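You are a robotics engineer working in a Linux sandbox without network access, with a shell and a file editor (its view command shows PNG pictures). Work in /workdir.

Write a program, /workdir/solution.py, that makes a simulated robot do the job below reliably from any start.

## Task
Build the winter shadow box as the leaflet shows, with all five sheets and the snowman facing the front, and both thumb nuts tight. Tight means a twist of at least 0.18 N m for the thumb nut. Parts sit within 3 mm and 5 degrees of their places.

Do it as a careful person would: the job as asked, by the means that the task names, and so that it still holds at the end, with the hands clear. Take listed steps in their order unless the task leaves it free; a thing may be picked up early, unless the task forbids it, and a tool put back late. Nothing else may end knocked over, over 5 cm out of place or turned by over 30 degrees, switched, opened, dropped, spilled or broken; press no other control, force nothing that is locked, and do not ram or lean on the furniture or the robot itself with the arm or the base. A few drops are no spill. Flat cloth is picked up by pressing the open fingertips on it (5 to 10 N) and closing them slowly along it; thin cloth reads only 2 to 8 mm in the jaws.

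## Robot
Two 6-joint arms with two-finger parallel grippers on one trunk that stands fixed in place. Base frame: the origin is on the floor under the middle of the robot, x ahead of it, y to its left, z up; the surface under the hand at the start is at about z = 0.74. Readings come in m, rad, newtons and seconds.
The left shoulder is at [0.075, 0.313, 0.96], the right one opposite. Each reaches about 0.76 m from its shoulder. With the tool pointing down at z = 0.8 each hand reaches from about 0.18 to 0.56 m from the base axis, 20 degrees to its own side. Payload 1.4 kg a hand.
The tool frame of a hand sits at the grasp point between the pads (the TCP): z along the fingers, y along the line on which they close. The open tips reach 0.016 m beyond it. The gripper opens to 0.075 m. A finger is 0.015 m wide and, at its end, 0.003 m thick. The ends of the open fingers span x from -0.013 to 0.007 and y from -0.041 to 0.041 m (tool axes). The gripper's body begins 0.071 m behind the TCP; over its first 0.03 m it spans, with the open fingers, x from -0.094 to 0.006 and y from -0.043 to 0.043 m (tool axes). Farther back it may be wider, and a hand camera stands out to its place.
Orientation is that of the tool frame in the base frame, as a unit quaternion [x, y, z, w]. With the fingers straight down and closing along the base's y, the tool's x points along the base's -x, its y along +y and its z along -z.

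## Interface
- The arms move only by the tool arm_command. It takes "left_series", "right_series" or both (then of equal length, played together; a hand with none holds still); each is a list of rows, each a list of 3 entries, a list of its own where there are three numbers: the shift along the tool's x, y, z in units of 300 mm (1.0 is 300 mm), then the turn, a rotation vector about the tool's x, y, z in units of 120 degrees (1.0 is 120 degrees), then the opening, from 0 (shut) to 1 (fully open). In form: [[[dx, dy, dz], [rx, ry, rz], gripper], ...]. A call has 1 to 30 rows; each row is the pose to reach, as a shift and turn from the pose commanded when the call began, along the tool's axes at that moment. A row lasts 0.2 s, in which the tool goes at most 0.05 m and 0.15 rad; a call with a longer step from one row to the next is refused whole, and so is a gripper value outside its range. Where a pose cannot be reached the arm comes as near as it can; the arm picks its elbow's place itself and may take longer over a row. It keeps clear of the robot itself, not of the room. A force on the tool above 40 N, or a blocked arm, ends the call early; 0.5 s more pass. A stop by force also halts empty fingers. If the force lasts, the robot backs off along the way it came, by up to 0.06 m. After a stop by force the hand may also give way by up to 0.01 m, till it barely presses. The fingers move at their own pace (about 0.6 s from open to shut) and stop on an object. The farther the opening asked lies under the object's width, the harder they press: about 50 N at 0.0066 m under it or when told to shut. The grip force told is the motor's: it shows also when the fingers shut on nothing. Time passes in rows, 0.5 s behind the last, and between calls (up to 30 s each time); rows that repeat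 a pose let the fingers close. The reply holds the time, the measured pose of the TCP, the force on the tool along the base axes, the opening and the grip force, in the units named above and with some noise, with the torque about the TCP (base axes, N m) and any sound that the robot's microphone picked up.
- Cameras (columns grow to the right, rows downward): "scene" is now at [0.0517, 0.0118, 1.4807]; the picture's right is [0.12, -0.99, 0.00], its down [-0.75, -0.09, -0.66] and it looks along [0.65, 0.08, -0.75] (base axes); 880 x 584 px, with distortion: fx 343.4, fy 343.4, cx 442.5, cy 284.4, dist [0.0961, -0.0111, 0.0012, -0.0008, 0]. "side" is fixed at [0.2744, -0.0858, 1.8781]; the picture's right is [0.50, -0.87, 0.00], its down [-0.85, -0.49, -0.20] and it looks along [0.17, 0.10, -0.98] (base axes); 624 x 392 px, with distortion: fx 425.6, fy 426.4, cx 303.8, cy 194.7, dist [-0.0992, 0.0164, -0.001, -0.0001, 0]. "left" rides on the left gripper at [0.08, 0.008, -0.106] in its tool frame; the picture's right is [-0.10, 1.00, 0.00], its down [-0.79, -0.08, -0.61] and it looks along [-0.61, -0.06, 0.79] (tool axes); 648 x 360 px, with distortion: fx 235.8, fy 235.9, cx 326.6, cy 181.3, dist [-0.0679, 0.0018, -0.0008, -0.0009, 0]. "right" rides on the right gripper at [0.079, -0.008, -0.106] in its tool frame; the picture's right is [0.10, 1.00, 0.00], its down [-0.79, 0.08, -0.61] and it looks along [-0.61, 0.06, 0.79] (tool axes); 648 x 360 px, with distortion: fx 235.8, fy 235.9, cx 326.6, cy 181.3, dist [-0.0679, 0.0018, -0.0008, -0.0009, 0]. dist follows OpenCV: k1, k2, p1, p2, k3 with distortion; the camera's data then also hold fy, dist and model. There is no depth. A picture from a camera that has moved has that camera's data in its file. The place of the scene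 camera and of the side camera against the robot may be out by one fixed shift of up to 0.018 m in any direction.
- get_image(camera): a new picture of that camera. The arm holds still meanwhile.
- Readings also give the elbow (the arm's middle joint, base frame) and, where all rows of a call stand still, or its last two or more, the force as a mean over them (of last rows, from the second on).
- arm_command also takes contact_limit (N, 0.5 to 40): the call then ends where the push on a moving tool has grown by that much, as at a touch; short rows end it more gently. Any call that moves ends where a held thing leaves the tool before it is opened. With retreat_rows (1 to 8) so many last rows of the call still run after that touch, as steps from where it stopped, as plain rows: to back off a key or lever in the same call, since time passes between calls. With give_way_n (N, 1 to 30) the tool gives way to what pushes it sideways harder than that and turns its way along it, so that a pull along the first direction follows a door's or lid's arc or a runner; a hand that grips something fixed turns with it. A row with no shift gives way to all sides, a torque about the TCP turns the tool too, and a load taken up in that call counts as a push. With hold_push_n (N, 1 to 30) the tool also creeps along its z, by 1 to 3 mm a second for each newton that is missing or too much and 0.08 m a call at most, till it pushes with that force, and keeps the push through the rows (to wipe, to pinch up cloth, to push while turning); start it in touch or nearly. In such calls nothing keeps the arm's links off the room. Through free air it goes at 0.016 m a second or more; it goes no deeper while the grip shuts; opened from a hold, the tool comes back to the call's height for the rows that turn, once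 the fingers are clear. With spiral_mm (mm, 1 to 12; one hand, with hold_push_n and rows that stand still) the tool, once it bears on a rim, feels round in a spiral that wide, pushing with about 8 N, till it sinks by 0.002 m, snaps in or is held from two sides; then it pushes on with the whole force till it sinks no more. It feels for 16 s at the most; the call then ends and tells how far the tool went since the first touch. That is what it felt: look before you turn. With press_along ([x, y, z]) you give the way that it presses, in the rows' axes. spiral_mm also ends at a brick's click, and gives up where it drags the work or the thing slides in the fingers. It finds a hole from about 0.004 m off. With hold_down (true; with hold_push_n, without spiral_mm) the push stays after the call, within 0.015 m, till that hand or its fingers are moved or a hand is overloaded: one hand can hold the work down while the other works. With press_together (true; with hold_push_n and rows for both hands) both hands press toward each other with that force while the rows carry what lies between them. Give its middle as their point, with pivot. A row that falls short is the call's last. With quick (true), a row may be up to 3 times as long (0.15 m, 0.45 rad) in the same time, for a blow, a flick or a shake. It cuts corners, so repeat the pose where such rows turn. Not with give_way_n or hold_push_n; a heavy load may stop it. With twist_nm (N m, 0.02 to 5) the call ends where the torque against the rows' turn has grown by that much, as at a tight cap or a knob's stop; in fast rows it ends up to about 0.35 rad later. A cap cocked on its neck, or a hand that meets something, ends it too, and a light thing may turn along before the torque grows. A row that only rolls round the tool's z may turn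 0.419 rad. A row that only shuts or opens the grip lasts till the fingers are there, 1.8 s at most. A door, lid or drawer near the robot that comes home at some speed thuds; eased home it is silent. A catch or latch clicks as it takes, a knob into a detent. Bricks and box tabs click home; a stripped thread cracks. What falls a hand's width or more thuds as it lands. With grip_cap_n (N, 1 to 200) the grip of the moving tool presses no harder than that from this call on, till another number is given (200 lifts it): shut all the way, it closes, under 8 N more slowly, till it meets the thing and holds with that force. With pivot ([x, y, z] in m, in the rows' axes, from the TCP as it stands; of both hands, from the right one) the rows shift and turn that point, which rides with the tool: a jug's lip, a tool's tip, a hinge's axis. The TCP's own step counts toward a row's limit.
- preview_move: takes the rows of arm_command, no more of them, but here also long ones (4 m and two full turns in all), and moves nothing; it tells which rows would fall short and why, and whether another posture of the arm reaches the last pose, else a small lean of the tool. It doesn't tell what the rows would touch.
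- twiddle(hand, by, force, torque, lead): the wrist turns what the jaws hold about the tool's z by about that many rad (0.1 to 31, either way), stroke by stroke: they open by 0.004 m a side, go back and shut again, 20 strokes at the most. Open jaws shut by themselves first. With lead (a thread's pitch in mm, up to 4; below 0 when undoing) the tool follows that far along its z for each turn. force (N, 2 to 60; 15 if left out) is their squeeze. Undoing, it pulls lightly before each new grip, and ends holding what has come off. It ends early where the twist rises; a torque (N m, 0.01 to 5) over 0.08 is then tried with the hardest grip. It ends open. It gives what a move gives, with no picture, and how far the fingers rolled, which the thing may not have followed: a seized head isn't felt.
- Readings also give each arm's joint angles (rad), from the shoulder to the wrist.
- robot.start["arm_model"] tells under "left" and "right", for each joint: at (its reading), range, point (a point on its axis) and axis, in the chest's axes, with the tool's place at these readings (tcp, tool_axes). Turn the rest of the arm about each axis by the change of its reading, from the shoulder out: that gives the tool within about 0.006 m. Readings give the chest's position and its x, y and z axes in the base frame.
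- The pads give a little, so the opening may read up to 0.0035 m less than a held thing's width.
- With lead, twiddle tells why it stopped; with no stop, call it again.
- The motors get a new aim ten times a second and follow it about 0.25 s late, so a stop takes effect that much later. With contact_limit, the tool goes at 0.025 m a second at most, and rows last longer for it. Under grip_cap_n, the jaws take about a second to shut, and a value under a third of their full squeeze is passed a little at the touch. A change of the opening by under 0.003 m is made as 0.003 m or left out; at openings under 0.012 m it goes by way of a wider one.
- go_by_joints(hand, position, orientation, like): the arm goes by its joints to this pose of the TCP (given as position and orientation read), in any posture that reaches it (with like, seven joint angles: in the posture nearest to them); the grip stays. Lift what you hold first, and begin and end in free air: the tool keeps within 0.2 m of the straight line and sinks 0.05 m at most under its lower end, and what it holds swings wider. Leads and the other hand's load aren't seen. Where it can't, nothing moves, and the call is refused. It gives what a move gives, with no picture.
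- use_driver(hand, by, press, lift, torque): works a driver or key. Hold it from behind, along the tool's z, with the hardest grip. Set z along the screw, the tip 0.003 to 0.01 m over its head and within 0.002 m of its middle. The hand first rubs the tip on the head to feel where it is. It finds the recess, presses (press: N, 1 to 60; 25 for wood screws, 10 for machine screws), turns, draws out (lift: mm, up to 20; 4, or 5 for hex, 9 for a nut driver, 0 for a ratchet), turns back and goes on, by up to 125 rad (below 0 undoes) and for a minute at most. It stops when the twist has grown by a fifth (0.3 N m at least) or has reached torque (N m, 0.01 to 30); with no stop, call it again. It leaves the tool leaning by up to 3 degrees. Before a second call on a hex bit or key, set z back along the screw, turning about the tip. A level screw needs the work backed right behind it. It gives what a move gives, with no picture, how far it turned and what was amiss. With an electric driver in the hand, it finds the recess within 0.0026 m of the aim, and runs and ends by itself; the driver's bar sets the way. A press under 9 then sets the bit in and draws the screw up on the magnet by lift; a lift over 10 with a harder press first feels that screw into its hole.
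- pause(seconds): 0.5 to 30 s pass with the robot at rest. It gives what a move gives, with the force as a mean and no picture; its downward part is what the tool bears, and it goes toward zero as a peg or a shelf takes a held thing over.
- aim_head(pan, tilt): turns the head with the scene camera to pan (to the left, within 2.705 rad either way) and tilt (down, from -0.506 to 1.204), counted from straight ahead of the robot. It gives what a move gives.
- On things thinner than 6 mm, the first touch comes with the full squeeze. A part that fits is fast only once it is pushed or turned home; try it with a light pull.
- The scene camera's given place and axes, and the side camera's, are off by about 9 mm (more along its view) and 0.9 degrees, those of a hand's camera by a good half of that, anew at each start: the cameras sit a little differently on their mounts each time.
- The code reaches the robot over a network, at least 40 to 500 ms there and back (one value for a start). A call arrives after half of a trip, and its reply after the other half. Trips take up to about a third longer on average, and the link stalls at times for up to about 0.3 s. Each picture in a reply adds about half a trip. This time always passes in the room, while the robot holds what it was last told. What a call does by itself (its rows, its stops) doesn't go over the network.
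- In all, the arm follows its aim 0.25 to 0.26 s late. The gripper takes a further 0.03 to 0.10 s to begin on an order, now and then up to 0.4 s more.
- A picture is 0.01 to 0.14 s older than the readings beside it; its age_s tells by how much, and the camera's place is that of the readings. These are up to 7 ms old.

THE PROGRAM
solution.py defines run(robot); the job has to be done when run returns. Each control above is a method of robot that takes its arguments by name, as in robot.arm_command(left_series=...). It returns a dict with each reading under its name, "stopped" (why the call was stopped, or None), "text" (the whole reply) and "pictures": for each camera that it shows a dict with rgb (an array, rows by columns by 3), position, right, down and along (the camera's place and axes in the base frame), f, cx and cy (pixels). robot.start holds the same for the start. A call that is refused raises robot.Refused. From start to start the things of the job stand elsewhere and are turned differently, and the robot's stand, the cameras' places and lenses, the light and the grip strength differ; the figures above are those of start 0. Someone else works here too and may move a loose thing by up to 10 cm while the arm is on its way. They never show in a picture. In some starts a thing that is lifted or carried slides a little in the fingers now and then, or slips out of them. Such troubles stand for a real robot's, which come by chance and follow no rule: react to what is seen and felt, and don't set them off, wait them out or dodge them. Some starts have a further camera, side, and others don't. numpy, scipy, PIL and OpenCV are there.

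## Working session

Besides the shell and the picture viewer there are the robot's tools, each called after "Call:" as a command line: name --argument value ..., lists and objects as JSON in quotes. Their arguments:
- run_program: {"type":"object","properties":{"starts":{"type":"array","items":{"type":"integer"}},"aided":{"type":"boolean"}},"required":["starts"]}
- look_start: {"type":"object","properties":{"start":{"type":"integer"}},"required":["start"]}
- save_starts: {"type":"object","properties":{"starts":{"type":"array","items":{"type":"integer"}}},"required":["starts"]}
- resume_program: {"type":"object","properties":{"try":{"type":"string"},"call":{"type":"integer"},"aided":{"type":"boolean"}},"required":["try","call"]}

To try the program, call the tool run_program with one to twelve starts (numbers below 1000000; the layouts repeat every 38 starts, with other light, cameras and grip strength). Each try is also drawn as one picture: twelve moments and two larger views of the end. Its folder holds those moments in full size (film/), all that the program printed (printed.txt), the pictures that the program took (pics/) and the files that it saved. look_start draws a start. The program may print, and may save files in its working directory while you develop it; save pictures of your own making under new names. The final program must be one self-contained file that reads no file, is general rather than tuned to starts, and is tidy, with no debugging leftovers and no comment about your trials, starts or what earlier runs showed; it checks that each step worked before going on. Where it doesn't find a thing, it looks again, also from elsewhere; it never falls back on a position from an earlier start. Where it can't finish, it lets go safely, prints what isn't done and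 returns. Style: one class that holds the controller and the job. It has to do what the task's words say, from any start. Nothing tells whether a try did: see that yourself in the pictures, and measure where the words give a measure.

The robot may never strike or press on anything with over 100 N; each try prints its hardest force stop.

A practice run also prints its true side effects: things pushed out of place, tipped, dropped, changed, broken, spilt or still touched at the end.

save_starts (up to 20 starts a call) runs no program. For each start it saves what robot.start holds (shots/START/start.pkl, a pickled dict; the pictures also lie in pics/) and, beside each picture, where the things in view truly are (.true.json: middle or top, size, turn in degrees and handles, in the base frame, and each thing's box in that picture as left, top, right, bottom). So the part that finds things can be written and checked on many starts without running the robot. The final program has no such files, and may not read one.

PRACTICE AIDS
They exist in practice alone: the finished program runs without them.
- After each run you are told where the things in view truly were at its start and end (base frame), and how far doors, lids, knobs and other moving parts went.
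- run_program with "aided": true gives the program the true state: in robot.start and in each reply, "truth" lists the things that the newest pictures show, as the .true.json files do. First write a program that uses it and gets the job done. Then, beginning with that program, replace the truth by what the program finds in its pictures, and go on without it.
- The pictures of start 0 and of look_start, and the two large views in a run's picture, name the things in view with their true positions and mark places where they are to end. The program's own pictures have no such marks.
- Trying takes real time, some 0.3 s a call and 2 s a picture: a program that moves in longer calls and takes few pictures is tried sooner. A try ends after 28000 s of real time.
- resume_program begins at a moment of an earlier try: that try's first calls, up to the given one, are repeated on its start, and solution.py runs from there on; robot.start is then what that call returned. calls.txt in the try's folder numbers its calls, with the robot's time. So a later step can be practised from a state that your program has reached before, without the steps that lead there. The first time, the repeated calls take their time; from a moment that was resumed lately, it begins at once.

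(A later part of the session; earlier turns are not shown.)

```bash
cd /workdir; cat src/a_head.py src/b_model.py
```

```text
"""Builds the winter shadow box with two soft arms, by camera and kinematics alone.

All poses are 4 x 4 matrices in the base frame. Lengths are in metres, except in tables that are scaled by MM.
"""
import functools
import itertools
import math
from types import SimpleNamespace

import cv2
import numpy as np
from scipy.spatial.transform import Rotation

MM = 1e-3
DEG = math.pi / 180


# ---------------------------------------------------------------- poses

def rotv(vector):
    return cv2.Rodrigues(np.asarray(vector, float))[0]


def logm(R):
    return Rotation.from_matrix(R).as_rotvec()


def rx(a):
    c, s = math.cos(a), math.sin(a)
    return np.array([[1, 0, 0], [0, c, -s], [0, s, c]])


def ry(a):
    c, s = math.cos(a), math.sin(a)
    return np.array([[c, 0, s], [0, 1, 0], [-s, 0, c]])


def rz(a):
    c, s = math.cos(a), math.sin(a)
    return np.array([[c, -s, 0], [s, c, 0], [0, 0, 1]])


def pose(p=(0, 0, 0), R=None):
    T = np.eye(4)
    T[:3, 3] = p
    if R is not None:
        T[:3, :3] = R
    return T


def inv(T):
    return pose(-T[:3, :3].T @ T[:3, 3], T[:3, :3].T)


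def apply(T, points):
    return np.asarray(points) @ T[:3, :3].T + T[:3, 3]


def twist(v):
    """The pose made of a shift v[:3] and a rotation vector v[3:]."""
    return pose(v[:3], rotv(v[3:]))


def untwist(T):
    return np.r_[T[:3, 3], logm(T[:3, :3])]


def shifted(T, dx=0.0, dy=0.0, dz=0.0):
    return pose((dx, dy, dz)) @ T


def heading(T, axis=0):
    return math.atan2(T[1, axis], T[0, axis])


def wrap(angle):
    return (angle + math.pi) % (2 * math.pi) - math.pi


def unit(v):
    return v / (np.linalg.norm(v, axis=-1, keepdims=True) + 1e-12)


def aim(yaw=0.0, pitch=0.0):
    """Tool axes with the camera behind the fingers as seen along yaw, the fingers leaning ahead by pitch."""
    return rz(yaw) @ ry(math.pi - pitch)


def between(A, B, step=0.02, turn=0.08):
    """Poses on the straight way from A to B, without A."""
    shift, spin = B[:3, 3] - A[:3, 3], logm(A[:3, :3].T @ B[:3, :3])
    n = max(1, math.ceil(np.linalg.norm(shift) / step), math.ceil(np.linalg.norm(spin) / turn))
    return [pose(A[:3, 3] + shift * k / n, A[:3, :3] @ rotv(spin * k / n)) for k in range(1, n + 1)]


# ---------------------------------------------------------------- the arms

SIDE = {"left": 1.0, "right": -1.0}
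OTHER = {"left": "right", "right": "left"}
SHOULDER = np.array([0.06, 0.3, 0.96])
OUTSET, UPPER, FORE, ELBOW_SET, LINK, HAND, CRANK = 0.0204, 0.264, 0.2523, 0.2402, 0.0739, 0.1663, 0.0445
Q_LOW = np.array([-2.58, -1.53, 0.30, -1.535, 0.04, -2.059])
Q_HIGH = np.array([3.0, 2.059, 3.05, 1.535, 3.10, 2.059])
LAG = np.array([[7, 18, 12, 13, 11, 10], [7, 20, 16, 15, 11, 10]]) * 1e-3
PLAY = np.array([3, 2, 1, 1, 1, 1]) * 1e-3
STIFFNESS = np.array([80, 80, 80, 10, 10, 10.0])
GIVE = np.array([0, 0.9, 0.5, 7, 7, 0]) * 1e-3
LEVERS = np.array([0.45, 0.45, 0.35, 0.25, 0.18, 0.1])
JAW = 0.075


def skeleton(hand, q):
    """The tool pose, and a point on each joint's axis with that axis."""
    s = SIDE[hand]
    base = rz(-s * q[0])
    slopes = q[1], q[1] + q[2] - ELBOW_SET, q[1] + q[2] + q[3]
    points = [SHOULDER * [1, s, 1]]
    points.append(points[0] + OUTSET * base[:, 0])
    for length, slope in zip((UPPER, FORE, LINK), slopes):
        points.append(points[-1] + length * (base @ [math.sin(slope), 0, math.cos(slope)]))
    points.append(points[-1])
    wrist = base @ ry(slopes[2])
    R = wrist @ rx(-s * (q[4] - math.pi / 2)) @ rz(-s * q[5])
    axes = [-s * base[:, 2], base[:, 1], base[:, 1], base[:, 1], -s * wrist[:, 0], -s * R[:, 2]]
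    return pose(points[-1] + R @ [CRANK, 0, HAND], R), np.array(points), np.array(axes)


def sag(hand, q):
    """How far the arm's own weight bends each joint beyond its motor."""
    T, points, axes = skeleton(hand, q)
    masses = [(1, points[1:3].mean(0), 1.0), (2, points[2:4].mean(0), 1.0), (3, points[4], 0.5),
              (5, apply(T, (-0.03, 0, -0.1)), 0.9)]
    return GIVE * sum(np.cross(at - points, [0, 0, -9.8 * mass]) * axes * (np.arange(6) <= link)[:, None]
                      for link, at, mass in masses).sum(1)


def forward(hand, q):
    return skeleton(hand, q)[0]


def jacobian(T, points, axes):
    """How a pose T shifts and turns, in its own axes, for a turn about each of the axes."""
    return np.vstack([(np.cross(axes, T[:3, 3] - points) @ T[:3, :3]).T, (axes @ T[:3, :3]).T])


def inverse(hand, T):
    """Joint angles for a tool pose; out of reach, the elbow's angle comes out beyond its range."""
    s, R = SIDE[hand], T[:3, :3]
    w = T[:3, 3] - R @ [CRANK, 0, HAND] - SHOULDER * [1, s, 1]
    swing = math.atan2(w[1], w[0])
    M = rz(-swing) @ R
    slope = math.atan2(-M[0, 2], -M[2, 2]) + math.pi
    r, z = math.hypot(w[0], w[1]) - OUTSET - LINK * math.sin(slope), w[2] - LINK * math.cos(slope)
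    c = (r * r + z * z - UPPER ** 2 - FORE ** 2) / (2 * UPPER * FORE)
    bend = math.acos(max(-1.0, min(1.0, c)))
    lift = math.atan2(r, z) - math.atan2(FORE * math.sin(bend), UPPER + FORE * math.cos(bend))
    elbow = bend + ELBOW_SET - max(0.0, c - 1.0)
    return np.array([-s * swing, lift, elbow, slope - lift - elbow,
                     math.pi / 2 + s * math.asin(max(-1.0, min(1.0, M[1, 2]))), -s * math.atan2(M[1, 0], M[1, 1])])


def sharpened(hand, q, T, weights):
    """Joint angles near q that agree with a reading of the tool's pose; weights tell how much finer that is."""
    here, points, axes = skeleton(hand, q)
    weights = np.repeat(weights, 3)
    rows = np.vstack([jacobian(here, points, axes) * weights[:, None], np.eye(6)])
    return q + np.linalg.lstsq(rows, np.r_[untwist(inv(here) @ T) * weights, np.zeros(6)], rcond=None)[0]


def slack(q):
    """How far the joint nearest to the end of its range is from that end."""
    return float(min((q - Q_LOW).min(), (Q_HIGH - q).min()))


def length(*stops):
    """Roughly how far the hand moves along a chain of joint angles."""
    return float(np.linalg.norm(np.diff(stops, axis=0) * LEVERS, axis=1).sum())


def hand_blocks(hand, opening):
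    """The hand as blocks of eight corners each, in the tool frame."""
    def block(near, far):
        return np.array([(x, y, z) for z, xs, ys in (near, far) for x in xs for y in ys], float) * MM

    half, side = opening / MM / 2, 8 * SIDE[hand]
    levels = [(16, -9, 2.6), (-10, -31, 7.5), (-40, -58, 20), (-55, -94, 26), (-72, -94, 26)]
    blocks = []
    for s in (1, -1):
        cuts = [(z, (x, 6), (s * half, s * (half + thick))) for z, x, thick in levels]
        blocks += [block(a, b) for a, b in zip(cuts, cuts[1:])]
    for z0, z1, xs, ys in ((-60, -101, (-94, 6), (-43, 43)), (-101, -200, (-78, -11), (-33, 33)),
                           (-108, -120, (-11, 75), (side - 6, side + 6)),
                           (-99, -133, (72, 105), (side - 13, side + 13))):
        blocks.append(block((z0, xs, ys), (z1, xs, ys)))
    return blocks


def spread(block, gap=0.012):
    """Points that cover the faces of a block."""
    cube = block.reshape(2, 2, 2, 3)
    counts = [math.ceil(np.linalg.norm(np.diff(cube, axis=k), axis=-1).max() / gap) + 1 for k in range(3)]
    blends = [np.c_[1 - t, t] for t in (np.linspace(0, 1, n) for n in counts)]
    points = np.einsum("ai,bj,ck,ijkx->abcx", *blends, cube)
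    outside = np.ones(counts, bool)
    outside[1:-1, 1:-1, 1:-1] = False
    return points[outside]


@functools.lru_cache(maxsize=None)
def hand_points(hand, opening_mm):
    """Points on the hand, and the room that each should be given."""
    points = np.vstack([spread(block, 0.007 if block[0, 2] > 0 else 0.016)
                        for block in hand_blocks(hand, opening_mm * MM)])
    points = points[np.unique((points * 1e4).round(), axis=0, return_index=True)[1]]
    return points, np.clip(-0.06 * points[:, 2], 0, 0.005)


def distance(points, room, solids):
    """The least gap between some points, each with its room round it, and some solids."""
    frames, low, high = (np.array(column) for column in zip(*solids))
    local = np.einsum("sni,sij->snj", points - frames[:, None, :3, 3], frames[:, :3, :3], optimize=True)
    out = np.maximum(low[:, None] - local, local - high[:, None])
    return float((np.linalg.norm(np.maximum(out, 0), axis=-1) + np.minimum(out.max(-1), 0) - room).min())


def near(points, solids, margin):
    """Those solids that may come within margin of the points."""
    frames, low, high = (np.array(column) for column in zip(*solids))
    middle = np.einsum("sij,sj->si", frames[:, :3, :3], (low + high) / 2) + frames[:, :3, 3]
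    half = np.einsum("sij,sj->si", np.abs(frames[:, :3, :3]), (high - low) / 2) + margin
    close = ((middle - half < points.max(0)) & (middle + half > points.min(0))).all(1)
    return list(itertools.compress(solids, close))


def solid_points(solids, gap=0.012):
    return np.vstack([apply(frame, spread(np.array(list(itertools.product(*zip(low, high)))), gap))
                      for frame, low, high in solids])


def eased(count):
    """Shares of a way, up to all of it, that start and end gently."""
    t = np.arange(1, count + 1) / count
    return t - 0.7 * np.sin(2 * math.pi * t) / (2 * math.pi)

# ---------------------------------------------------------------- the kit
# The box frame has its origin on the table under the middle of the shadow box, x to its back and y to its left.
# An outline is an array of rows: a point, the edge's direction there, and the way it must face to be seen.
# A solid is a box given as (pose, low corner, high corner).

BOARD_LOW, BOARD_HIGH = np.array([-116, -360, 0]) * MM, np.array([144, 360, 9]) * MM
BOARD_TOP, FLOOR_TOP, RING_TOP, WALL_TOP, ROOF_TOP, STUD_TOP = np.array([9, 21, 27.7, 123, 131, 141.5]) * MM
THREAD_TOP, THREAD_PITCH = 136.5 * MM, 1 * MM
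PERCH = THREAD_TOP - ROOF_TOP
WALL_MIDDLE, WALL_FRONT = 75.7 * MM, -32 * MM
STUDS = np.array([[20, 78.3], [20, -78.3]]) * MM
RINGS = {"snowman": np.array([-54, 40]) * MM, "fir": np.array([-54, -45]) * MM}
SLOTS = {"night sky": 60 * MM, "village": 40 * MM, "fir wood": 20 * MM, "snowdrift": 0.0, "front arch": -20 * MM}
RAILS_X, RAILS_Y = (np.arange(5) * 45 - 76) * MM, 235 * MM
SHEET_COLOURS = {"night sky": "blue", "village": "purple", "fir wood": "green", "snowdrift": "white", "front arch": "red"}


def solid(low, high, T=None, scale=MM):
    return np.eye(4) if T is None else T, np.minimum(low, high) * scale, np.maximum(low, high) * scale


def moved_solids(T, solids):
    return [(T @ frame, low, high) for frame, low, high in solids]


def moved(T, outline):
    return np.hstack([apply(T, outline[:, :3]), outline[:, 3:6] @ T[:3, :3].T, outline[:, 6:] @ T[:3, :3].T])


def line(a, b, count, facing=(0, 0, 0), scale=MM):
    a, b = np.array(a) * scale, np.array(b) * scale
    points = a + (b - a) * ((np.arange(count) + 0.5) / count)[:, None]
    return np.hstack([points, np.tile(np.r_[unit(b - a), facing], (count, 1))])


def circle(centre, radius, count, facing=0):
    a = np.arange(count) * 2 * math.pi / count
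    out = np.c_[np.cos(a), np.sin(a), 0 * a]
    return np.hstack([np.array(centre) + radius * out, np.cross([0, 0, 1], out), facing * out])


def frame_model():
    """Outline and solids of the shadow box's frame."""
    edges = [line((-74, -90, 21), (-74, 90, 21), 24), line((73.5, -60, 21), (73.5, 60, 21), 16)]
    solids = [solid((-74, -90, 9), (74, 90, 21))]
    for s in (1, -1):
        solids += [solid((-32, s * 73.5, 21), (72, s * 87, 123)), solid((-31, s * 64.5, 21), (71, s * 73.5, 122.5))]
        edges += [line((-74, s * 90, 21), (-40, s * 90, 21), 5), line((-32, s * 87, 123), (72, s * 87, 123), 20)]
        for x, tooth in ((-32, -31), (72, 71)):
            edges += [line((x, s * 87, 21), (x, s * 87, 123), 18), line((x, s * 74, 123), (x, s * 87, 123), 3),
                      line((tooth, s * 64.5, 21), (tooth, s * 64.5, 111), 14)]
        for x in (slot / MM for slot in SLOTS.values()):
            edges.append(line((x - 3, s * 73.5, 123), (x + 3, s * 73.5, 123), 2))
            for e in (1, -1):
                edges += [line((x + e * 2.17, s * 64.5, 24), (x + e * 2.17, s * 64.5, 105), 10, (0, -s, 0)),
                          line((x + e * 4.2, s * 66.5, 123), (x + e * 4.2, s * 71.5, 123), 2)]
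            if x < 50:
                edges.append(line((x + 6.2, s * 64.5, 123), (x + 13.8, s * 64.5, 123), 3))
    for x, y in RINGS.values():
        edges += [circle((x, y, RING_TOP), 17.2 * MM, 24), circle((x, y, RING_TOP), 13.55 * MM, 20)]
    return np.vstack(edges), solids


def board_model():
    """Outline and solids of the board with its rails."""
    edges = [line((x, -360, 9), (x, 360, 9), 60) for x in (-115.8, 143.6)]
    edges += [line((-116, y, 9), (144, y, 9), 24) for y in (-360, 360)]
    solids = [solid(BOARD_LOW, BOARD_HIGH, scale=1)]
    for x in RAILS_X / MM:
        edges += [line((x - 8.3, 175, z), (x - 8.3, 295, z), 10) for z in (9, 22)]
        solids.append(solid((x - 8.3, 174.5, 9), (x + 8.3, 295.5, 22)))
    return np.vstack(edges), solids


FRAME_OUTLINE, FRAME_SOLIDS = frame_model()
BOARD_OUTLINE, BOARD_SOLIDS = board_model()
ROOF_PLACE = solid((-36, -92, 123), (76, 92, 131))
BODY = [solid((-200, -500, 0), (160, 500, 840)), solid((-200, -500, 0), (140, 500, 885)),
        solid((-50, 230, 0), (130, 370, 990)), solid((-50, -230, 0), (130, -370, 990))]


def finger_outline(opening):
    """The fingers' outline as their own hand's camera sees it."""
    edges = []
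    for s in (1, -1):
        def at(x, thick, z):
            return np.array([x, s * (opening / MM / 2 + thick), z])

        tip, heel = at(5.6, 2.56, 15.8), at(-8.1, 0, 16)
        kink = at(5.07, 7.49, -10)
        for a, b, count in ((tip, kink, 12), (kink, at(5.55, 23.65, -50), 16), (heel, at(-46.6, 1.83, -30), 14),
                            (at(6, 0, 16), heel, 5), (tip, at(5.6, 0, 15.8), 3)):
            edges.append(line(a + 0.18 * (b - a), b - 0.12 * (b - a), count))
    return np.vstack(edges)


def ball(centre, radius, low, high, colour):
    angles = np.linspace(*np.arcsin(np.clip((np.array([low, high]) - centre) / radius, -1, 1)), 9)[:-1]
    return [(radius * math.cos(a), centre + radius * math.sin(a), colour) for a in angles]


def band(radii, heights, lean=0.0, count=16):
    """Points on circles about z, each with a surface normal that leans up from the level by lean."""
    rings = [circle((0, 0, z * MM), r * MM, count, 1) for r, z in np.broadcast(radii, heights)]
    points = np.vstack(rings)
    return np.c_[points[:, :3], points[:, 6:8] * math.cos(lean), np.full(len(points), math.sin(lean))]


def turned_part(profile, **facts):
    """A solid of revolution about z, from rows of radius, height and the colour of the way to the next row."""
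    rim = np.array([row[:2] for row in profile], float) * MM
    normals, colours = unit(np.diff(rim, axis=0)[:, ::-1] * [1, -1]), [row[2] for row in profile]
    levels = np.arange(rim[0, 1] + 0.5 * MM, rim[-1, 1], 1.5 * MM)
    radii = np.interp(levels, rim[:, 1], rim[:, 0])

    def hidden(points, eye):
        way = (eye - points)[:, None]
        along = (levels - points[:, 2:]) / (way[..., 2] + 1e-9)
        passing = np.linalg.norm(points[:, None, :2] + along[..., None] * way[..., :2], axis=-1)
        return ((along > 0) & (passing < radii - 0.35 * MM)).any(1)

    def outline(eye):
        bearing, out = math.atan2(eye[1], eye[0]), math.hypot(eye[0], eye[1])
        rows = [np.zeros((0, 9))]
        for k, (a, b, (nr, nz)) in enumerate(zip(rim, rim[1:], normals)):
            cosine = (nr * a[0] - nz * (eye[2] - a[1])) / (nr * out + 1e-12)
            for angle in (math.acos(cosine), -math.acos(cosine)) if abs(cosine) < 1 else ():
                ends = [rz(bearing + angle) @ [r, 0, z] for r, z in (a, b)]
                rows.append(line(*ends, max(1, round(np.linalg.norm(b - a) / (2 * MM))), scale=1))
            if k:
                ring = circle((0, 0, a[1]), a[0], max(6, round(a[0] / (0.4 * MM))))
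                radial = ring[:, :2] @ eye[:2] / max(a[0], 1e-6) - a[0]
                below, above = (n[0] * radial + n[1] * (eye[2] - a[1]) > 0 for n in normals[k - 1:k + 1])
                rows.append(ring[(below | above) if colours[k - 1] != colours[k] else below != above])
        rows = np.vstack(rows)
        return rows[~hidden(rows[:, :3], eye)]

    radius, height = rim.max(0)
    step = np.linspace(rim[0, 1], height, 1 + math.ceil((height - rim[0, 1]) / 0.02))
    widths = [radii[(levels > a) & (levels < b)].max() for a, b in zip(step, step[1:])]
    return SimpleNamespace(
        outline=outline, hidden=hidden, own=[], radius=radius, height=height, **facts,
        solids=[solid((-w, -w, a), (w, w, b), scale=1) for w, a, b in zip(widths, step, step[1:])])


def brick_outline(x, y, low, high, count):
    corners = [(-x, -y), (x, -y), (x, y), (-x, y)]
    return np.vstack([line((*a, z0), (*(a if z0 != z1 else b), z1), count if z0 == z1 else 2)
                      for a, b in zip(corners, corners[1:] + corners[:1])
                      for z0, z1 in ((low, low), (high, high), (low, high))])


def square_part(outline, solids, **facts):
    return SimpleNamespace(outline=lambda eye: outline, own=solids, solids=solids, **facts)


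# A part's paint tells where each colour shows on it; its first colour is the one to look for.
# Its waist is the height of the place to grip, and its width the size across that place.
# A figure may lie on its side, with the given tilt of its axis and height of its origin.
STUD = turned_part([(2.9, 123, "steel")] + ball(138.6, 2.9, 138.6, 141.5, "steel") + [(0, 141.5, "steel")])
SNOWMAN = turned_part(
    [(0, 0, "pink"), (12.6, 0, "pink"), (12.6, 7.2, "pink")] + ball(19, 13, 7.2, 30.6, "white")
    + ball(38.2, 9.5, 30.6, 45.9, "white")
    + [(5.5, 45.9, "black"), (10, 45.9, "black"), (10, 48.1, "black"), (7.5, 48.1, "teal"), (7.5, 51, "teal"),
       (6.5, 51, "black"), (6.5, 59, "black"), (0, 59, "black")],
    paint={"pink": np.vstack([band(12.6, [1.5, 5]), band(8, 0, -math.pi / 2)]),
           "white": np.vstack([band(12.5, [17, 23], 0.2), band(9, 37)]),
           "black": np.vstack([band(6.5, [53, 57]), band(4, 59, math.pi / 2)])},
    waist=19 * MM, width=26 * MM, lying=(95.5 * DEG, 14.8 * MM))
FIR = turned_part(
    [(0, 0, "yellow"), (12.8, 0, "yellow"), (12.8, 7, "yellow"), (3.5, 7, "brown"), (3.5, 13, "green"),
     (14.4, 13, "green"), (14.4, 21.1, "green"), (8.9, 28.4, "green"), (11.4, 28.4, "green"), (11.4, 36.2, "green"),
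     (6.9, 42, "green"), (8.1, 42, "green"), (0, 61, "green")],
    paint={"green": np.vstack([band(14, [15, 20]), band([10.5, 11, 6.5, 3], [25, 33, 44, 52], 0.4)]),
           "yellow": np.vstack([band(12.6, [1.5, 5], -0.7), band(8, 0, -math.pi / 2)])},
    waist=18 * MM, width=28.5 * MM, lying=(101 * DEG, 18.2 * MM))
NUT = turned_part(
    [(0, 0, "brass"), (6.2, 0, "brass"), (6.2, 3.9, "brass"), (12.5, 3.9, "brass"), (12.5, 12.8, "face"),
     (2.9, 12.8, "hole"), (0, 12.8, "hole")],
    paint={"yellow": np.vstack([band([6, 11], 13, math.pi / 2), band(12.7, [6, 11])]),
           "not yellow": band(19, 8, math.pi / 2)},
    waist=9 * MM, width=25.6 * MM, lying=None)
ROOF = square_part(
    np.vstack([brick_outline(56, 92, 0, 8, 16), brick_outline(9, 17.2, 8, 30, 5)]
              + [circle(np.array([0, y, 8]) * MM, 3.7 * MM, 10) for y in (-78, 78)]),
    [solid((-56, -92, 0), (56, 92, 8)), solid((-9, -17.2, 8), (9, 17.2, 30))],
    paint={"red": np.vstack([band([3, 8], 30, math.pi / 2), band(9, [14, 24])]),
           "white": band([42, 52], 8, math.pi / 2)},
    waist=21 * MM, lying=None)
SHEET = square_part(brick_outline(2, 70, 0, 100, 16), [solid((-2, -70, 0), (2, 70, 100))],
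                    waist=94 * MM, width=4 * MM, lying=None)
NOSE = np.array([(r, 0, 38) for r in (10.5, 11.5, 12.5, 13.5)]) * MM
BUTTON = np.array([(12.6, 0, 23)]) * MM
FIGURES, NUTS = ("snowman", "fir"), ("first nut", "second nut")
PARTS = {"snowman": SNOWMAN, "fir": FIR, "roof": ROOF, **dict.fromkeys(NUTS, NUT), **dict.fromkeys(SLOTS, SHEET)}


# The poses against the box in which each part is in its place.
SEATS = {**{name: [pose((x, y, FLOOR_TOP), rz(math.pi))] for name, (x, y) in RINGS.items()},
         **{name: [pose((x, 0, FLOOR_TOP))] for name, x in SLOTS.items()},
         "roof": [pose((STUDS[0, 0], 0, WALL_TOP), rz(turn)) for turn in (0, math.pi)],
         **{name: [pose((x, y, ROOF_TOP))] for name, (x, y) in zip(NUTS, STUDS)}}


def patch(xs, ys, z):
    return np.array([(x * MM, y * MM, z * MM, 0, 0, 1) for x in xs for y in ys])


BOX_PAINT = {"wood": np.vstack([patch([-108, -96], range(-350, 351, 50), 9), patch([-80, -40, 0], [-350, 350], 9)]),
             "not wood": np.vstack([patch([-126, -140], range(-350, 351, 50), 0), patch([-80, -40, 0], [-372, 372], 0)]),
             "white": patch([-66, -20, 20, 60], [-15, 15], 21)}


def box_outline(eye, roof):
    """The outline of the frame with its studs, and of the roof if that has a pose."""
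    studs = [moved(pose((x, y, 0)), STUD.outline(eye - [x, y, 0])[::2]) for x, y in STUDS]
    return np.vstack([FRAME_OUTLINE, *studs, *([] if roof is None else [moved(roof, ROOF.outline(eye))] * 2)])


def lies(T):
    return T[2, 2] < 0.7


def closest_twin(part, T, other):
    """Of the poses that look like T, the one that is turned most like the other."""
    turns = (0, math.pi) if part.own else np.arange(360) * DEG
    return T @ pose(R=max((rz(a) for a in turns), key=lambda R: np.sum(T[:3, :3] @ R * other[:3, :3])))
```

```bash
cd /workdir; cat src/c_vision.py src/d_colour.py src/f_look.py
```

```text
# ---------------------------------------------------------------- pictures

def make_view(picture):
    left, _, right = np.linalg.svd(np.array([picture["right"], picture["down"], picture["along"]], float).T)
    rgb = np.asarray(picture["rgb"])
    return SimpleNamespace(
        rgb=rgb, soft=cv2.GaussianBlur(np.sqrt(rgb.astype(np.float32) + 12), (0, 0), 0.6),
        pose=pose(picture["position"], left @ right), size=np.array(rgb.shape[1::-1]),
        focus=np.array([picture["f"], picture.get("fy", picture["f"])]),
        centre=np.array([picture["cx"], picture["cy"]]), dist=picture.get("dist", [0] * 5),
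        covered=np.zeros(rgb.shape[:2], np.uint8))


def to_pixels(view, seen):
    """Pixels of points that are given in the camera's axes."""
    depth = np.maximum(seen[..., 2], 1e-3)
    x, y = np.clip(seen[..., 0] / depth, -2, 2), np.clip(seen[..., 1] / depth, -2, 2)
    k1, k2, p1, p2, k3 = view.dist
    r2 = np.minimum(x * x + y * y, 4.2)
    k = 1 + r2 * (k1 + r2 * (k2 + r2 * k3))
    return np.stack([x * k + 2 * p1 * x * y + p2 * (r2 + 2 * x * x),
                     y * k + p1 * (r2 + 2 * y * y) + 2 * p2 * x * y], -1) * view.focus + view.centre


def project(view, points):
    return to_pixels(view, apply(inv(view.pose), points))


def rays(view, pixels):
    """Base-frame directions through the pixels."""
    pixels = np.asarray(pixels, float)
    seen = np.concatenate([(pixels - view.centre) / view.focus, np.ones_like(pixels[..., :1])], -1)
    for _ in range(20):
        seen[..., :2] += (pixels - to_pixels(view, seen)) / view.focus
    return unit(seen @ view.pose[:3, :3].T)


def at_height(view, pixels, z):
    way = rays(view, pixels)
    return view.pose[:3, 3] + way * (z - view.pose[2, 3]) / np.minimum(way[..., 2:], -1e-3)


def lookup(view, image, pixels):
    """Nearest-pixel values of a map; zero outside the picture."""
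    index = np.rint(pixels).astype(int)
    inside = ((index >= 0) & (index < view.size)).all(-1)
    index = np.clip(index, 0, view.size - 1)
    return image[index[..., 1], index[..., 0]] * inside


def in_sight(view, points, solids=()):
    """Which points lie in the picture, hidden neither by the robot nor by one of the solids."""
    seen = apply(inv(view.pose), points)
    pixels = to_pixels(view, seen)
    good = (seen[:, 2] > 0.02) & (np.abs(seen[:, :2]) < 1.8 * seen[:, 2:]).all(1)
    good &= ((pixels > 3) & (pixels < view.size - 4)).all(1) & (lookup(view, view.covered, pixels) == 0)
    for frame, low, high in solids:
        back = inv(frame)
        start = apply(back, points)
        way = apply(back, view.pose[:3, 3]) - start + 1e-12
        a, b = (low + 3e-4 - start) / way, (high - 3e-4 - start) / way
        enter, leave = np.minimum(a, b).max(1), np.maximum(a, b).min(1)
        good &= ~((enter < leave) & (leave > 0) & (enter < 1))
    return good


def cover(view, points, margin):
    """Marks the convex body with these corners as blocking the view."""
    seen = apply(inv(view.pose), points)
    seen = seen[seen[:, 2] > 0.005]
    if len(seen) > 2:
        hull = cv2.convexHull(np.rint(to_pixels(view, seen)).astype(np.int32))
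        cv2.fillConvexPoly(view.covered, hull, 1)
        cv2.polylines(view.covered, [hull], True, 1, 2 * margin)


def visible(view, outline, solids):
    """The rows of an outline that show, with their pixels and the edges' normals in the picture."""
    facing = ((view.pose[:3, 3] - outline[:, :3]) * outline[:, 6:]).sum(1) >= 0
    outline = outline[facing & in_sight(view, outline[:, :3], solids)]
    pixels = project(view, outline[:, :3])
    along = unit(project(view, outline[:, :3] + 1e-3 * outline[:, 3:6]) - pixels)
    return outline[:, :3], pixels, along[:, ::-1] * [1, -1]


def probe(view, pixels, normals, reach):
    """Distance along each normal to the likeliest edge within reach, and the weight that edge deserves."""
    steps = np.arange(-reach - 1, reach + 1.01, 0.5)
    profile = 0
    for aside in (-1, 0, 1):
        at = (pixels + aside * normals[:, ::-1] * [1, -1])[:, None] + normals[:, None] * steps[:, None]
        profile = profile + cv2.remap(view.soft, at.astype(np.float32), None, cv2.INTER_LINEAR,
                                      borderMode=cv2.BORDER_REPLICATE) / 3
    slope = np.linalg.norm(profile[:, 2:] - profile[:, :-2], axis=-1)
    before, middle, after, steps = slope[:, :-2], slope[:, 1:-1], slope[:, 2:], steps[2:-2]
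    merit = ((middle > before) & (middle >= after)) * np.minimum(middle, 0.8) * np.exp(-1.4 * (steps / reach) ** 2)
    best = np.arange(len(pixels)), merit.argmax(1)
    bend = np.minimum(before[best] - 2 * middle[best] + after[best], -1e-6)
    offsets = steps[best[1]] + np.clip(0.25 * (before[best] - after[best]) / bend, -0.5, 0.5)
    return offsets, np.clip((middle[best] - 0.08) / 0.25, 0, 1) * (merit[best] > 0)


def fit_pose(views, outline_of, start, spread_of_start, solids=(), own=(), reaches=(6, 4, 3, 2, 2)):
    """Fits a rigid thing to the edges in some views.

    outline_of(eye) gives its outline for a viewpoint in its own frame, own are its solids, and spread_of_start
    tells how far it may be from the start pose along and about its own axes.
    """
    T, prior = start, np.diag(1 / np.square(spread_of_start))
    found = SimpleNamespace(pose=start, match=0.0, count=0, information=np.zeros((6, 6)))
    for reach in reaches:
        rows = []
        for view in views:
            outline = moved(T, outline_of(apply(inv(T), view.pose[:3, 3])))
            points, pixels, normals = visible(view, outline, list(solids) + moved_solids(T, own))
            if len(points):
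                pull = np.stack([((project(view, points + 1e-5 * axis) - pixels) * normals).sum(1) / 1e-5
                                 for axis in T[:3, :3].T], 1)
                rows.append(np.c_[pull, np.cross(apply(inv(T), points), pull), *probe(view, pixels, normals, reach)])
        if not rows:
            return found
        rows = np.vstack(rows)
        J, offsets, strength = rows[:, :6], rows[:, 6], rows[:, 7]
        step, home = np.zeros(6), untwist(inv(T) @ start)
        for _ in range(6):
            miss = offsets - J @ step
            weights = strength / (1 + (4 * miss / reach) ** 2) ** 2
            information = J.T @ (J * weights[:, None])
            step = np.linalg.solve(information + prior, J.T @ (weights * offsets) + prior @ home)
        T = T @ twist(step)
        found = SimpleNamespace(pose=T, match=float(np.mean((np.abs(miss) < 0.8) & (strength > 0.1))),
                                count=len(J), information=information)
    return found


def edge_maps(view):
    """For eight directions of the normal, how much each pixel stands out as an edge."""
    soft = cv2.GaussianBlur(view.soft, (0, 0), 0.8)
    gx, gy = cv2.Sobel(soft, -1, 1, 0) / 8, cv2.Sobel(soft, -1, 0, 1) / 8
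    maps = []
    for a in np.arange(8) * math.pi / 8:
        c, s = np.float32(math.cos(a)), np.float32(math.sin(a))
        edge = np.linalg.norm(gx * c + gy * s, axis=2) - 1.5 * np.linalg.norm(gy * c - gx * s, axis=2)
        edge = cv2.dilate(np.clip(edge, 0, 0.3) * (view.covered == 0), np.ones((3, 3), np.uint8))
        maps.append(cv2.GaussianBlur(edge, (0, 0), 1.5) - 0.7 * cv2.GaussianBlur(edge, (0, 0), 8))
    return np.array(maps)


def edge_scores(view, maps, seen, normals):
    """The mean edge merit of each of several placings of the same outline points, given in the camera's axes."""
    bins = np.rint(np.arctan2(normals[:, 1], normals[:, 0]) * 8 / math.pi).astype(int) % 8
    pixels = to_pixels(view, seen)
    return sum(lookup(view, maps[k], pixels[:, bins == k]).sum(1) for k in range(8)) / max(1, len(bins))


def swings(view, outline, solids, span):
    """The few turns about the camera, of up to span, that bring an outline best onto the picture's edges."""
    points, _, normals = visible(view, outline, solids)
    across = np.arange(-span, span + 1e-6, 3 / view.focus[0])
    turns = np.array(list(itertools.product(across, across, np.linspace(-0.7, 0.7, 9) * span)))
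    seen = np.einsum("nj,kij->kni", apply(inv(view.pose), points[::2]), Rotation.from_rotvec(turns).as_matrix())
    scores, best = edge_scores(view, edge_maps(view), seen, normals[::2]), []
    for _ in range(3):
        turn = turns[scores.argmax()]
        scores[np.linalg.norm((turns - turn) * [1, 1, 0.4], axis=1) < 5 / view.focus[0]] = -np.inf
        best.append(view.pose @ pose(R=rotv(turn)) @ inv(view.pose))
    return best


def fit_box(view, box, solids, span=0.0, roof=None):
    """Fits the frame in a view; a search, as far round as span, goes by the board as well."""
    outline = box_outline(apply(inv(box), view.pose[:3, 3]), roof)
    if span:
        outline = np.vstack([outline, BOARD_OUTLINE])
    shifts = swings(view, moved(box, outline), solids, span) if span else [np.eye(4)]
    own = moved_solids(inv(box), solids)
    searches = [(3, 3, 2, 2, 2), (6, 6, 5, 5, 4, 4, 3, 3, 2, 2)] + [(12, 9, 7, 5, 4, 3, 2, 2)] * (span > 0)
    return max((fit_pose([view], lambda eye: outline, shift @ box, [0.02] * 3 + [0.08] * 3, own=own, reaches=reaches)
                for shift in shifts for reaches in searches), key=lambda fit: fit.match)


def ramp(value, zero, one):
    return np.clip((value - zero) / (one - zero), 0, 1)


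def colour_maps(view):
    """For each of the kit's colours, how much each pixel has it."""
    red, green, blue = np.log(cv2.GaussianBlur(view.rgb.astype(np.float32), (0, 0), 0.6) + 6).transpose(2, 0, 1)
    warm, cold, free = red - green, blue - green, view.covered == 0
    grey = free & (np.abs(warm) < 0.2) & (np.abs(cold) < 0.2)
    if grey.mean() > 0.05:
        warm, cold = warm - np.median(warm[grey]), cold - np.median(cold[grey])
    light = green - np.median(green[free])
    maps = {"pink": ramp(warm, 0.08, 0.35) * ramp(cold, -0.06, 0.1) * ramp(warm - cold, 0.8, 0.55)
            * ramp(warm - cold, -0.1, 0.05),
            "green": ramp(-warm, 0.2, 0.5) * ramp(-cold, 0.1, 0.3),
            "yellow": ramp(-cold, 0.55, 0.95) * ramp(warm, 0.6, 0.42) * ramp(warm, -0.1, 0.08),
            "red": ramp(warm - np.abs(cold), 0.5, 0.9),
            "blue": ramp(cold, 0.25, 0.5) * ramp(warm, 0.0, -0.2),
            "purple": ramp(cold, 0.3, 0.6) * ramp(warm, 0.0, 0.15),
            "white": ramp(np.hypot(warm, cold), 0.3, 0.15) * ramp(light, -0.7, 0.0),
            "black": ramp(light, -0.45, -0.95)}
    maps["wood"] = ramp(warm - cold, 0.15, 0.3) * ramp(warm - cold, 1.3, 0.9)
    maps.update({"not " + colour: 1 - maps[colour] for colour in ("yellow", "wood")})
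    return {colour: (image * free).astype(np.float32) for colour, image in maps.items()}


def peaks(image, blur, least, count):
    """The pixels of the highest hills of a map."""
    soft = cv2.GaussianBlur(image, (0, 0), blur)
    rows, columns = np.nonzero((soft == cv2.dilate(soft, np.ones((int(4 * blur) | 1,) * 2))) & (soft > least))
    return np.c_[columns, rows][np.argsort(-soft[rows, columns])[:count]].astype(float)


def paint_scores(view, maps, paint, poses):
    """How well a part's colours show at each of many poses, from 0 to 1."""
    seen, scores = inv(view.pose) @ poses, []
    for colour, dots in paint.items():
        points = np.einsum("nij,kj->nki", seen[:, :3, :3], dots[:, :3]) + seen[:, None, :3, 3]
        facing = np.maximum(-(np.einsum("nij,kj->nki", seen[:, :3, :3], dots[:, 3:]) * unit(points)).sum(-1), 0)
        shown = lookup(view, maps[colour], to_pixels(view, points))
        scores.append(((shown * facing).sum(1) + 0.3) / (facing.sum(1) + 0.6))
    return np.exp(np.mean(np.log(np.array(scores) + 0.01), 0))


def scatter(centre, span, count, turns):
    """Poses on a level grid round a point, with each of the given rotations."""
    steps = np.linspace(-span, span, count)
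    poses = np.tile(np.eye(4), (len(turns), count, count, 1, 1))
    poses[..., :3, :3] = np.array(turns)[:, None, None]
    poses[..., :3, 3] = centre + np.stack(np.broadcast_arrays(steps[:, None], steps, 0.0), -1)
    return poses.reshape(-1, 4, 4)
    # ------------------------------------------------------------ looking

    def mark_robot(self, view):
        view.covered[:] = 0
        for hand in SIDE:
            T, own = self.tool(hand), hand == view.camera
            for block in hand_blocks(hand, self.opening(hand))[:9 if own else None]:
                cover(view, apply(T, spread(block, 0.03)), 3 if own else 5)
            if not own:
                joints = apply(self.mount(hand), skeleton(hand, self.joints(hand))[1])
                cube = 0.04 * np.array(list(itertools.product((-1, 1), repeat=3)))
                for a, b in zip(joints[1:4], joints[2:5]):
                    cover(view, np.vstack([a + cube, b + cube]), 2)

    def snap(self, camera):
        """A view, taken once the arm is steady, whose pose is calibrated and in which the robot's parts are marked."""
        for _ in range(4):
            view = make_view(self.robot.get_image(camera=camera)["pictures"][camera])
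            view.camera = camera
            if camera not in SIDE:
                break
            arm, before = self.arms[camera], self.tool(camera)
            self.follow(arm, sharpened(camera, arm.q, view.pose @ inv(arm.eye), (12.0, 6.0)))
            view.pose = self.tool(camera) @ self.eye(camera)
            if np.linalg.norm(self.tool(camera)[:3, 3] - before[:3, 3]) < 0.0015:
                break
        self.mark_robot(view)
        return view

    def calibrate_eye(self, hand):
        """Finds how the camera sits on its hand, from the outline of the open fingers."""
        view, outline = self.snap(hand), finger_outline(self.opening(hand))
        view.covered[:] = 0
        tool = self.tool(hand)
        fits = [fit_pose([view], lambda eye: outline, tool @ pose(np.array(shift) * 4 * MM), [0.012] * 3 + [0.02] * 3,
                         reaches=(10, 7, 5, 3, 2, 2)) for shift in itertools.product((-1, 1), repeat=3)]
        best = max(fits, key=lambda fit: fit.match)
        if best.match < 0.8:
            return False
        seen = inv(view.pose) @ best.pose

        def measure():
            eye, slope = self.eye(hand), np.zeros((6, len(self.state)))
            slope[:3, BLOCK[hand] + 18:BLOCK[hand] + 21] = -eye[:3, :3]
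            slope[:, BLOCK[hand] + 21:BLOCK[hand] + 24] = -jacobian(np.eye(4), eye[:3, 3], eye[:3, :3].T)
            return untwist(eye @ seen), slope

        self.learn(measure, 3 * np.linalg.inv(best.information + np.eye(6)))
        return True

    def sight_box(self, view, search=False):
        """Finds the box in a view and corrects the view's pose by it; a hand's view also teaches the calibration."""
        box, solids = self.box, self.solids()
        for span in (0.07,) if view.camera not in SIDE else (0.15,) if search else (0.0, 0.03):
            fit = fit_box(view, box, solids, span, self.things["roof"].pose if self.roof_known else None)
            print('DBG sight', view.camera, span, round(fit.match,2), fit.count, untwist(inv(box) @ fit.pose)*1000)
            if fit.count < 90:
                return False
            if fit.match > (0.68 if self.roof_known else 0.74):
                break
        else:
            return False
        seen = inv(view.pose) @ fit.pose
        view.pose = box @ inv(seen)
        if view.camera in SIDE:
            def measure():
                expected, slope = self.box_in_camera(view.camera)
                return untwist(inv(expected) @ seen), slope

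            self.loosen_box(0.2 * MM, 0.5e-3)
            noise = 2 * np.linalg.inv(fit.information + np.eye(6)) + np.diag([0.5 * MM] * 3 + [0.002] * 3) ** 2
            self.learn(measure, noise)
            view.pose = self.box @ inv(seen)
        return True
```

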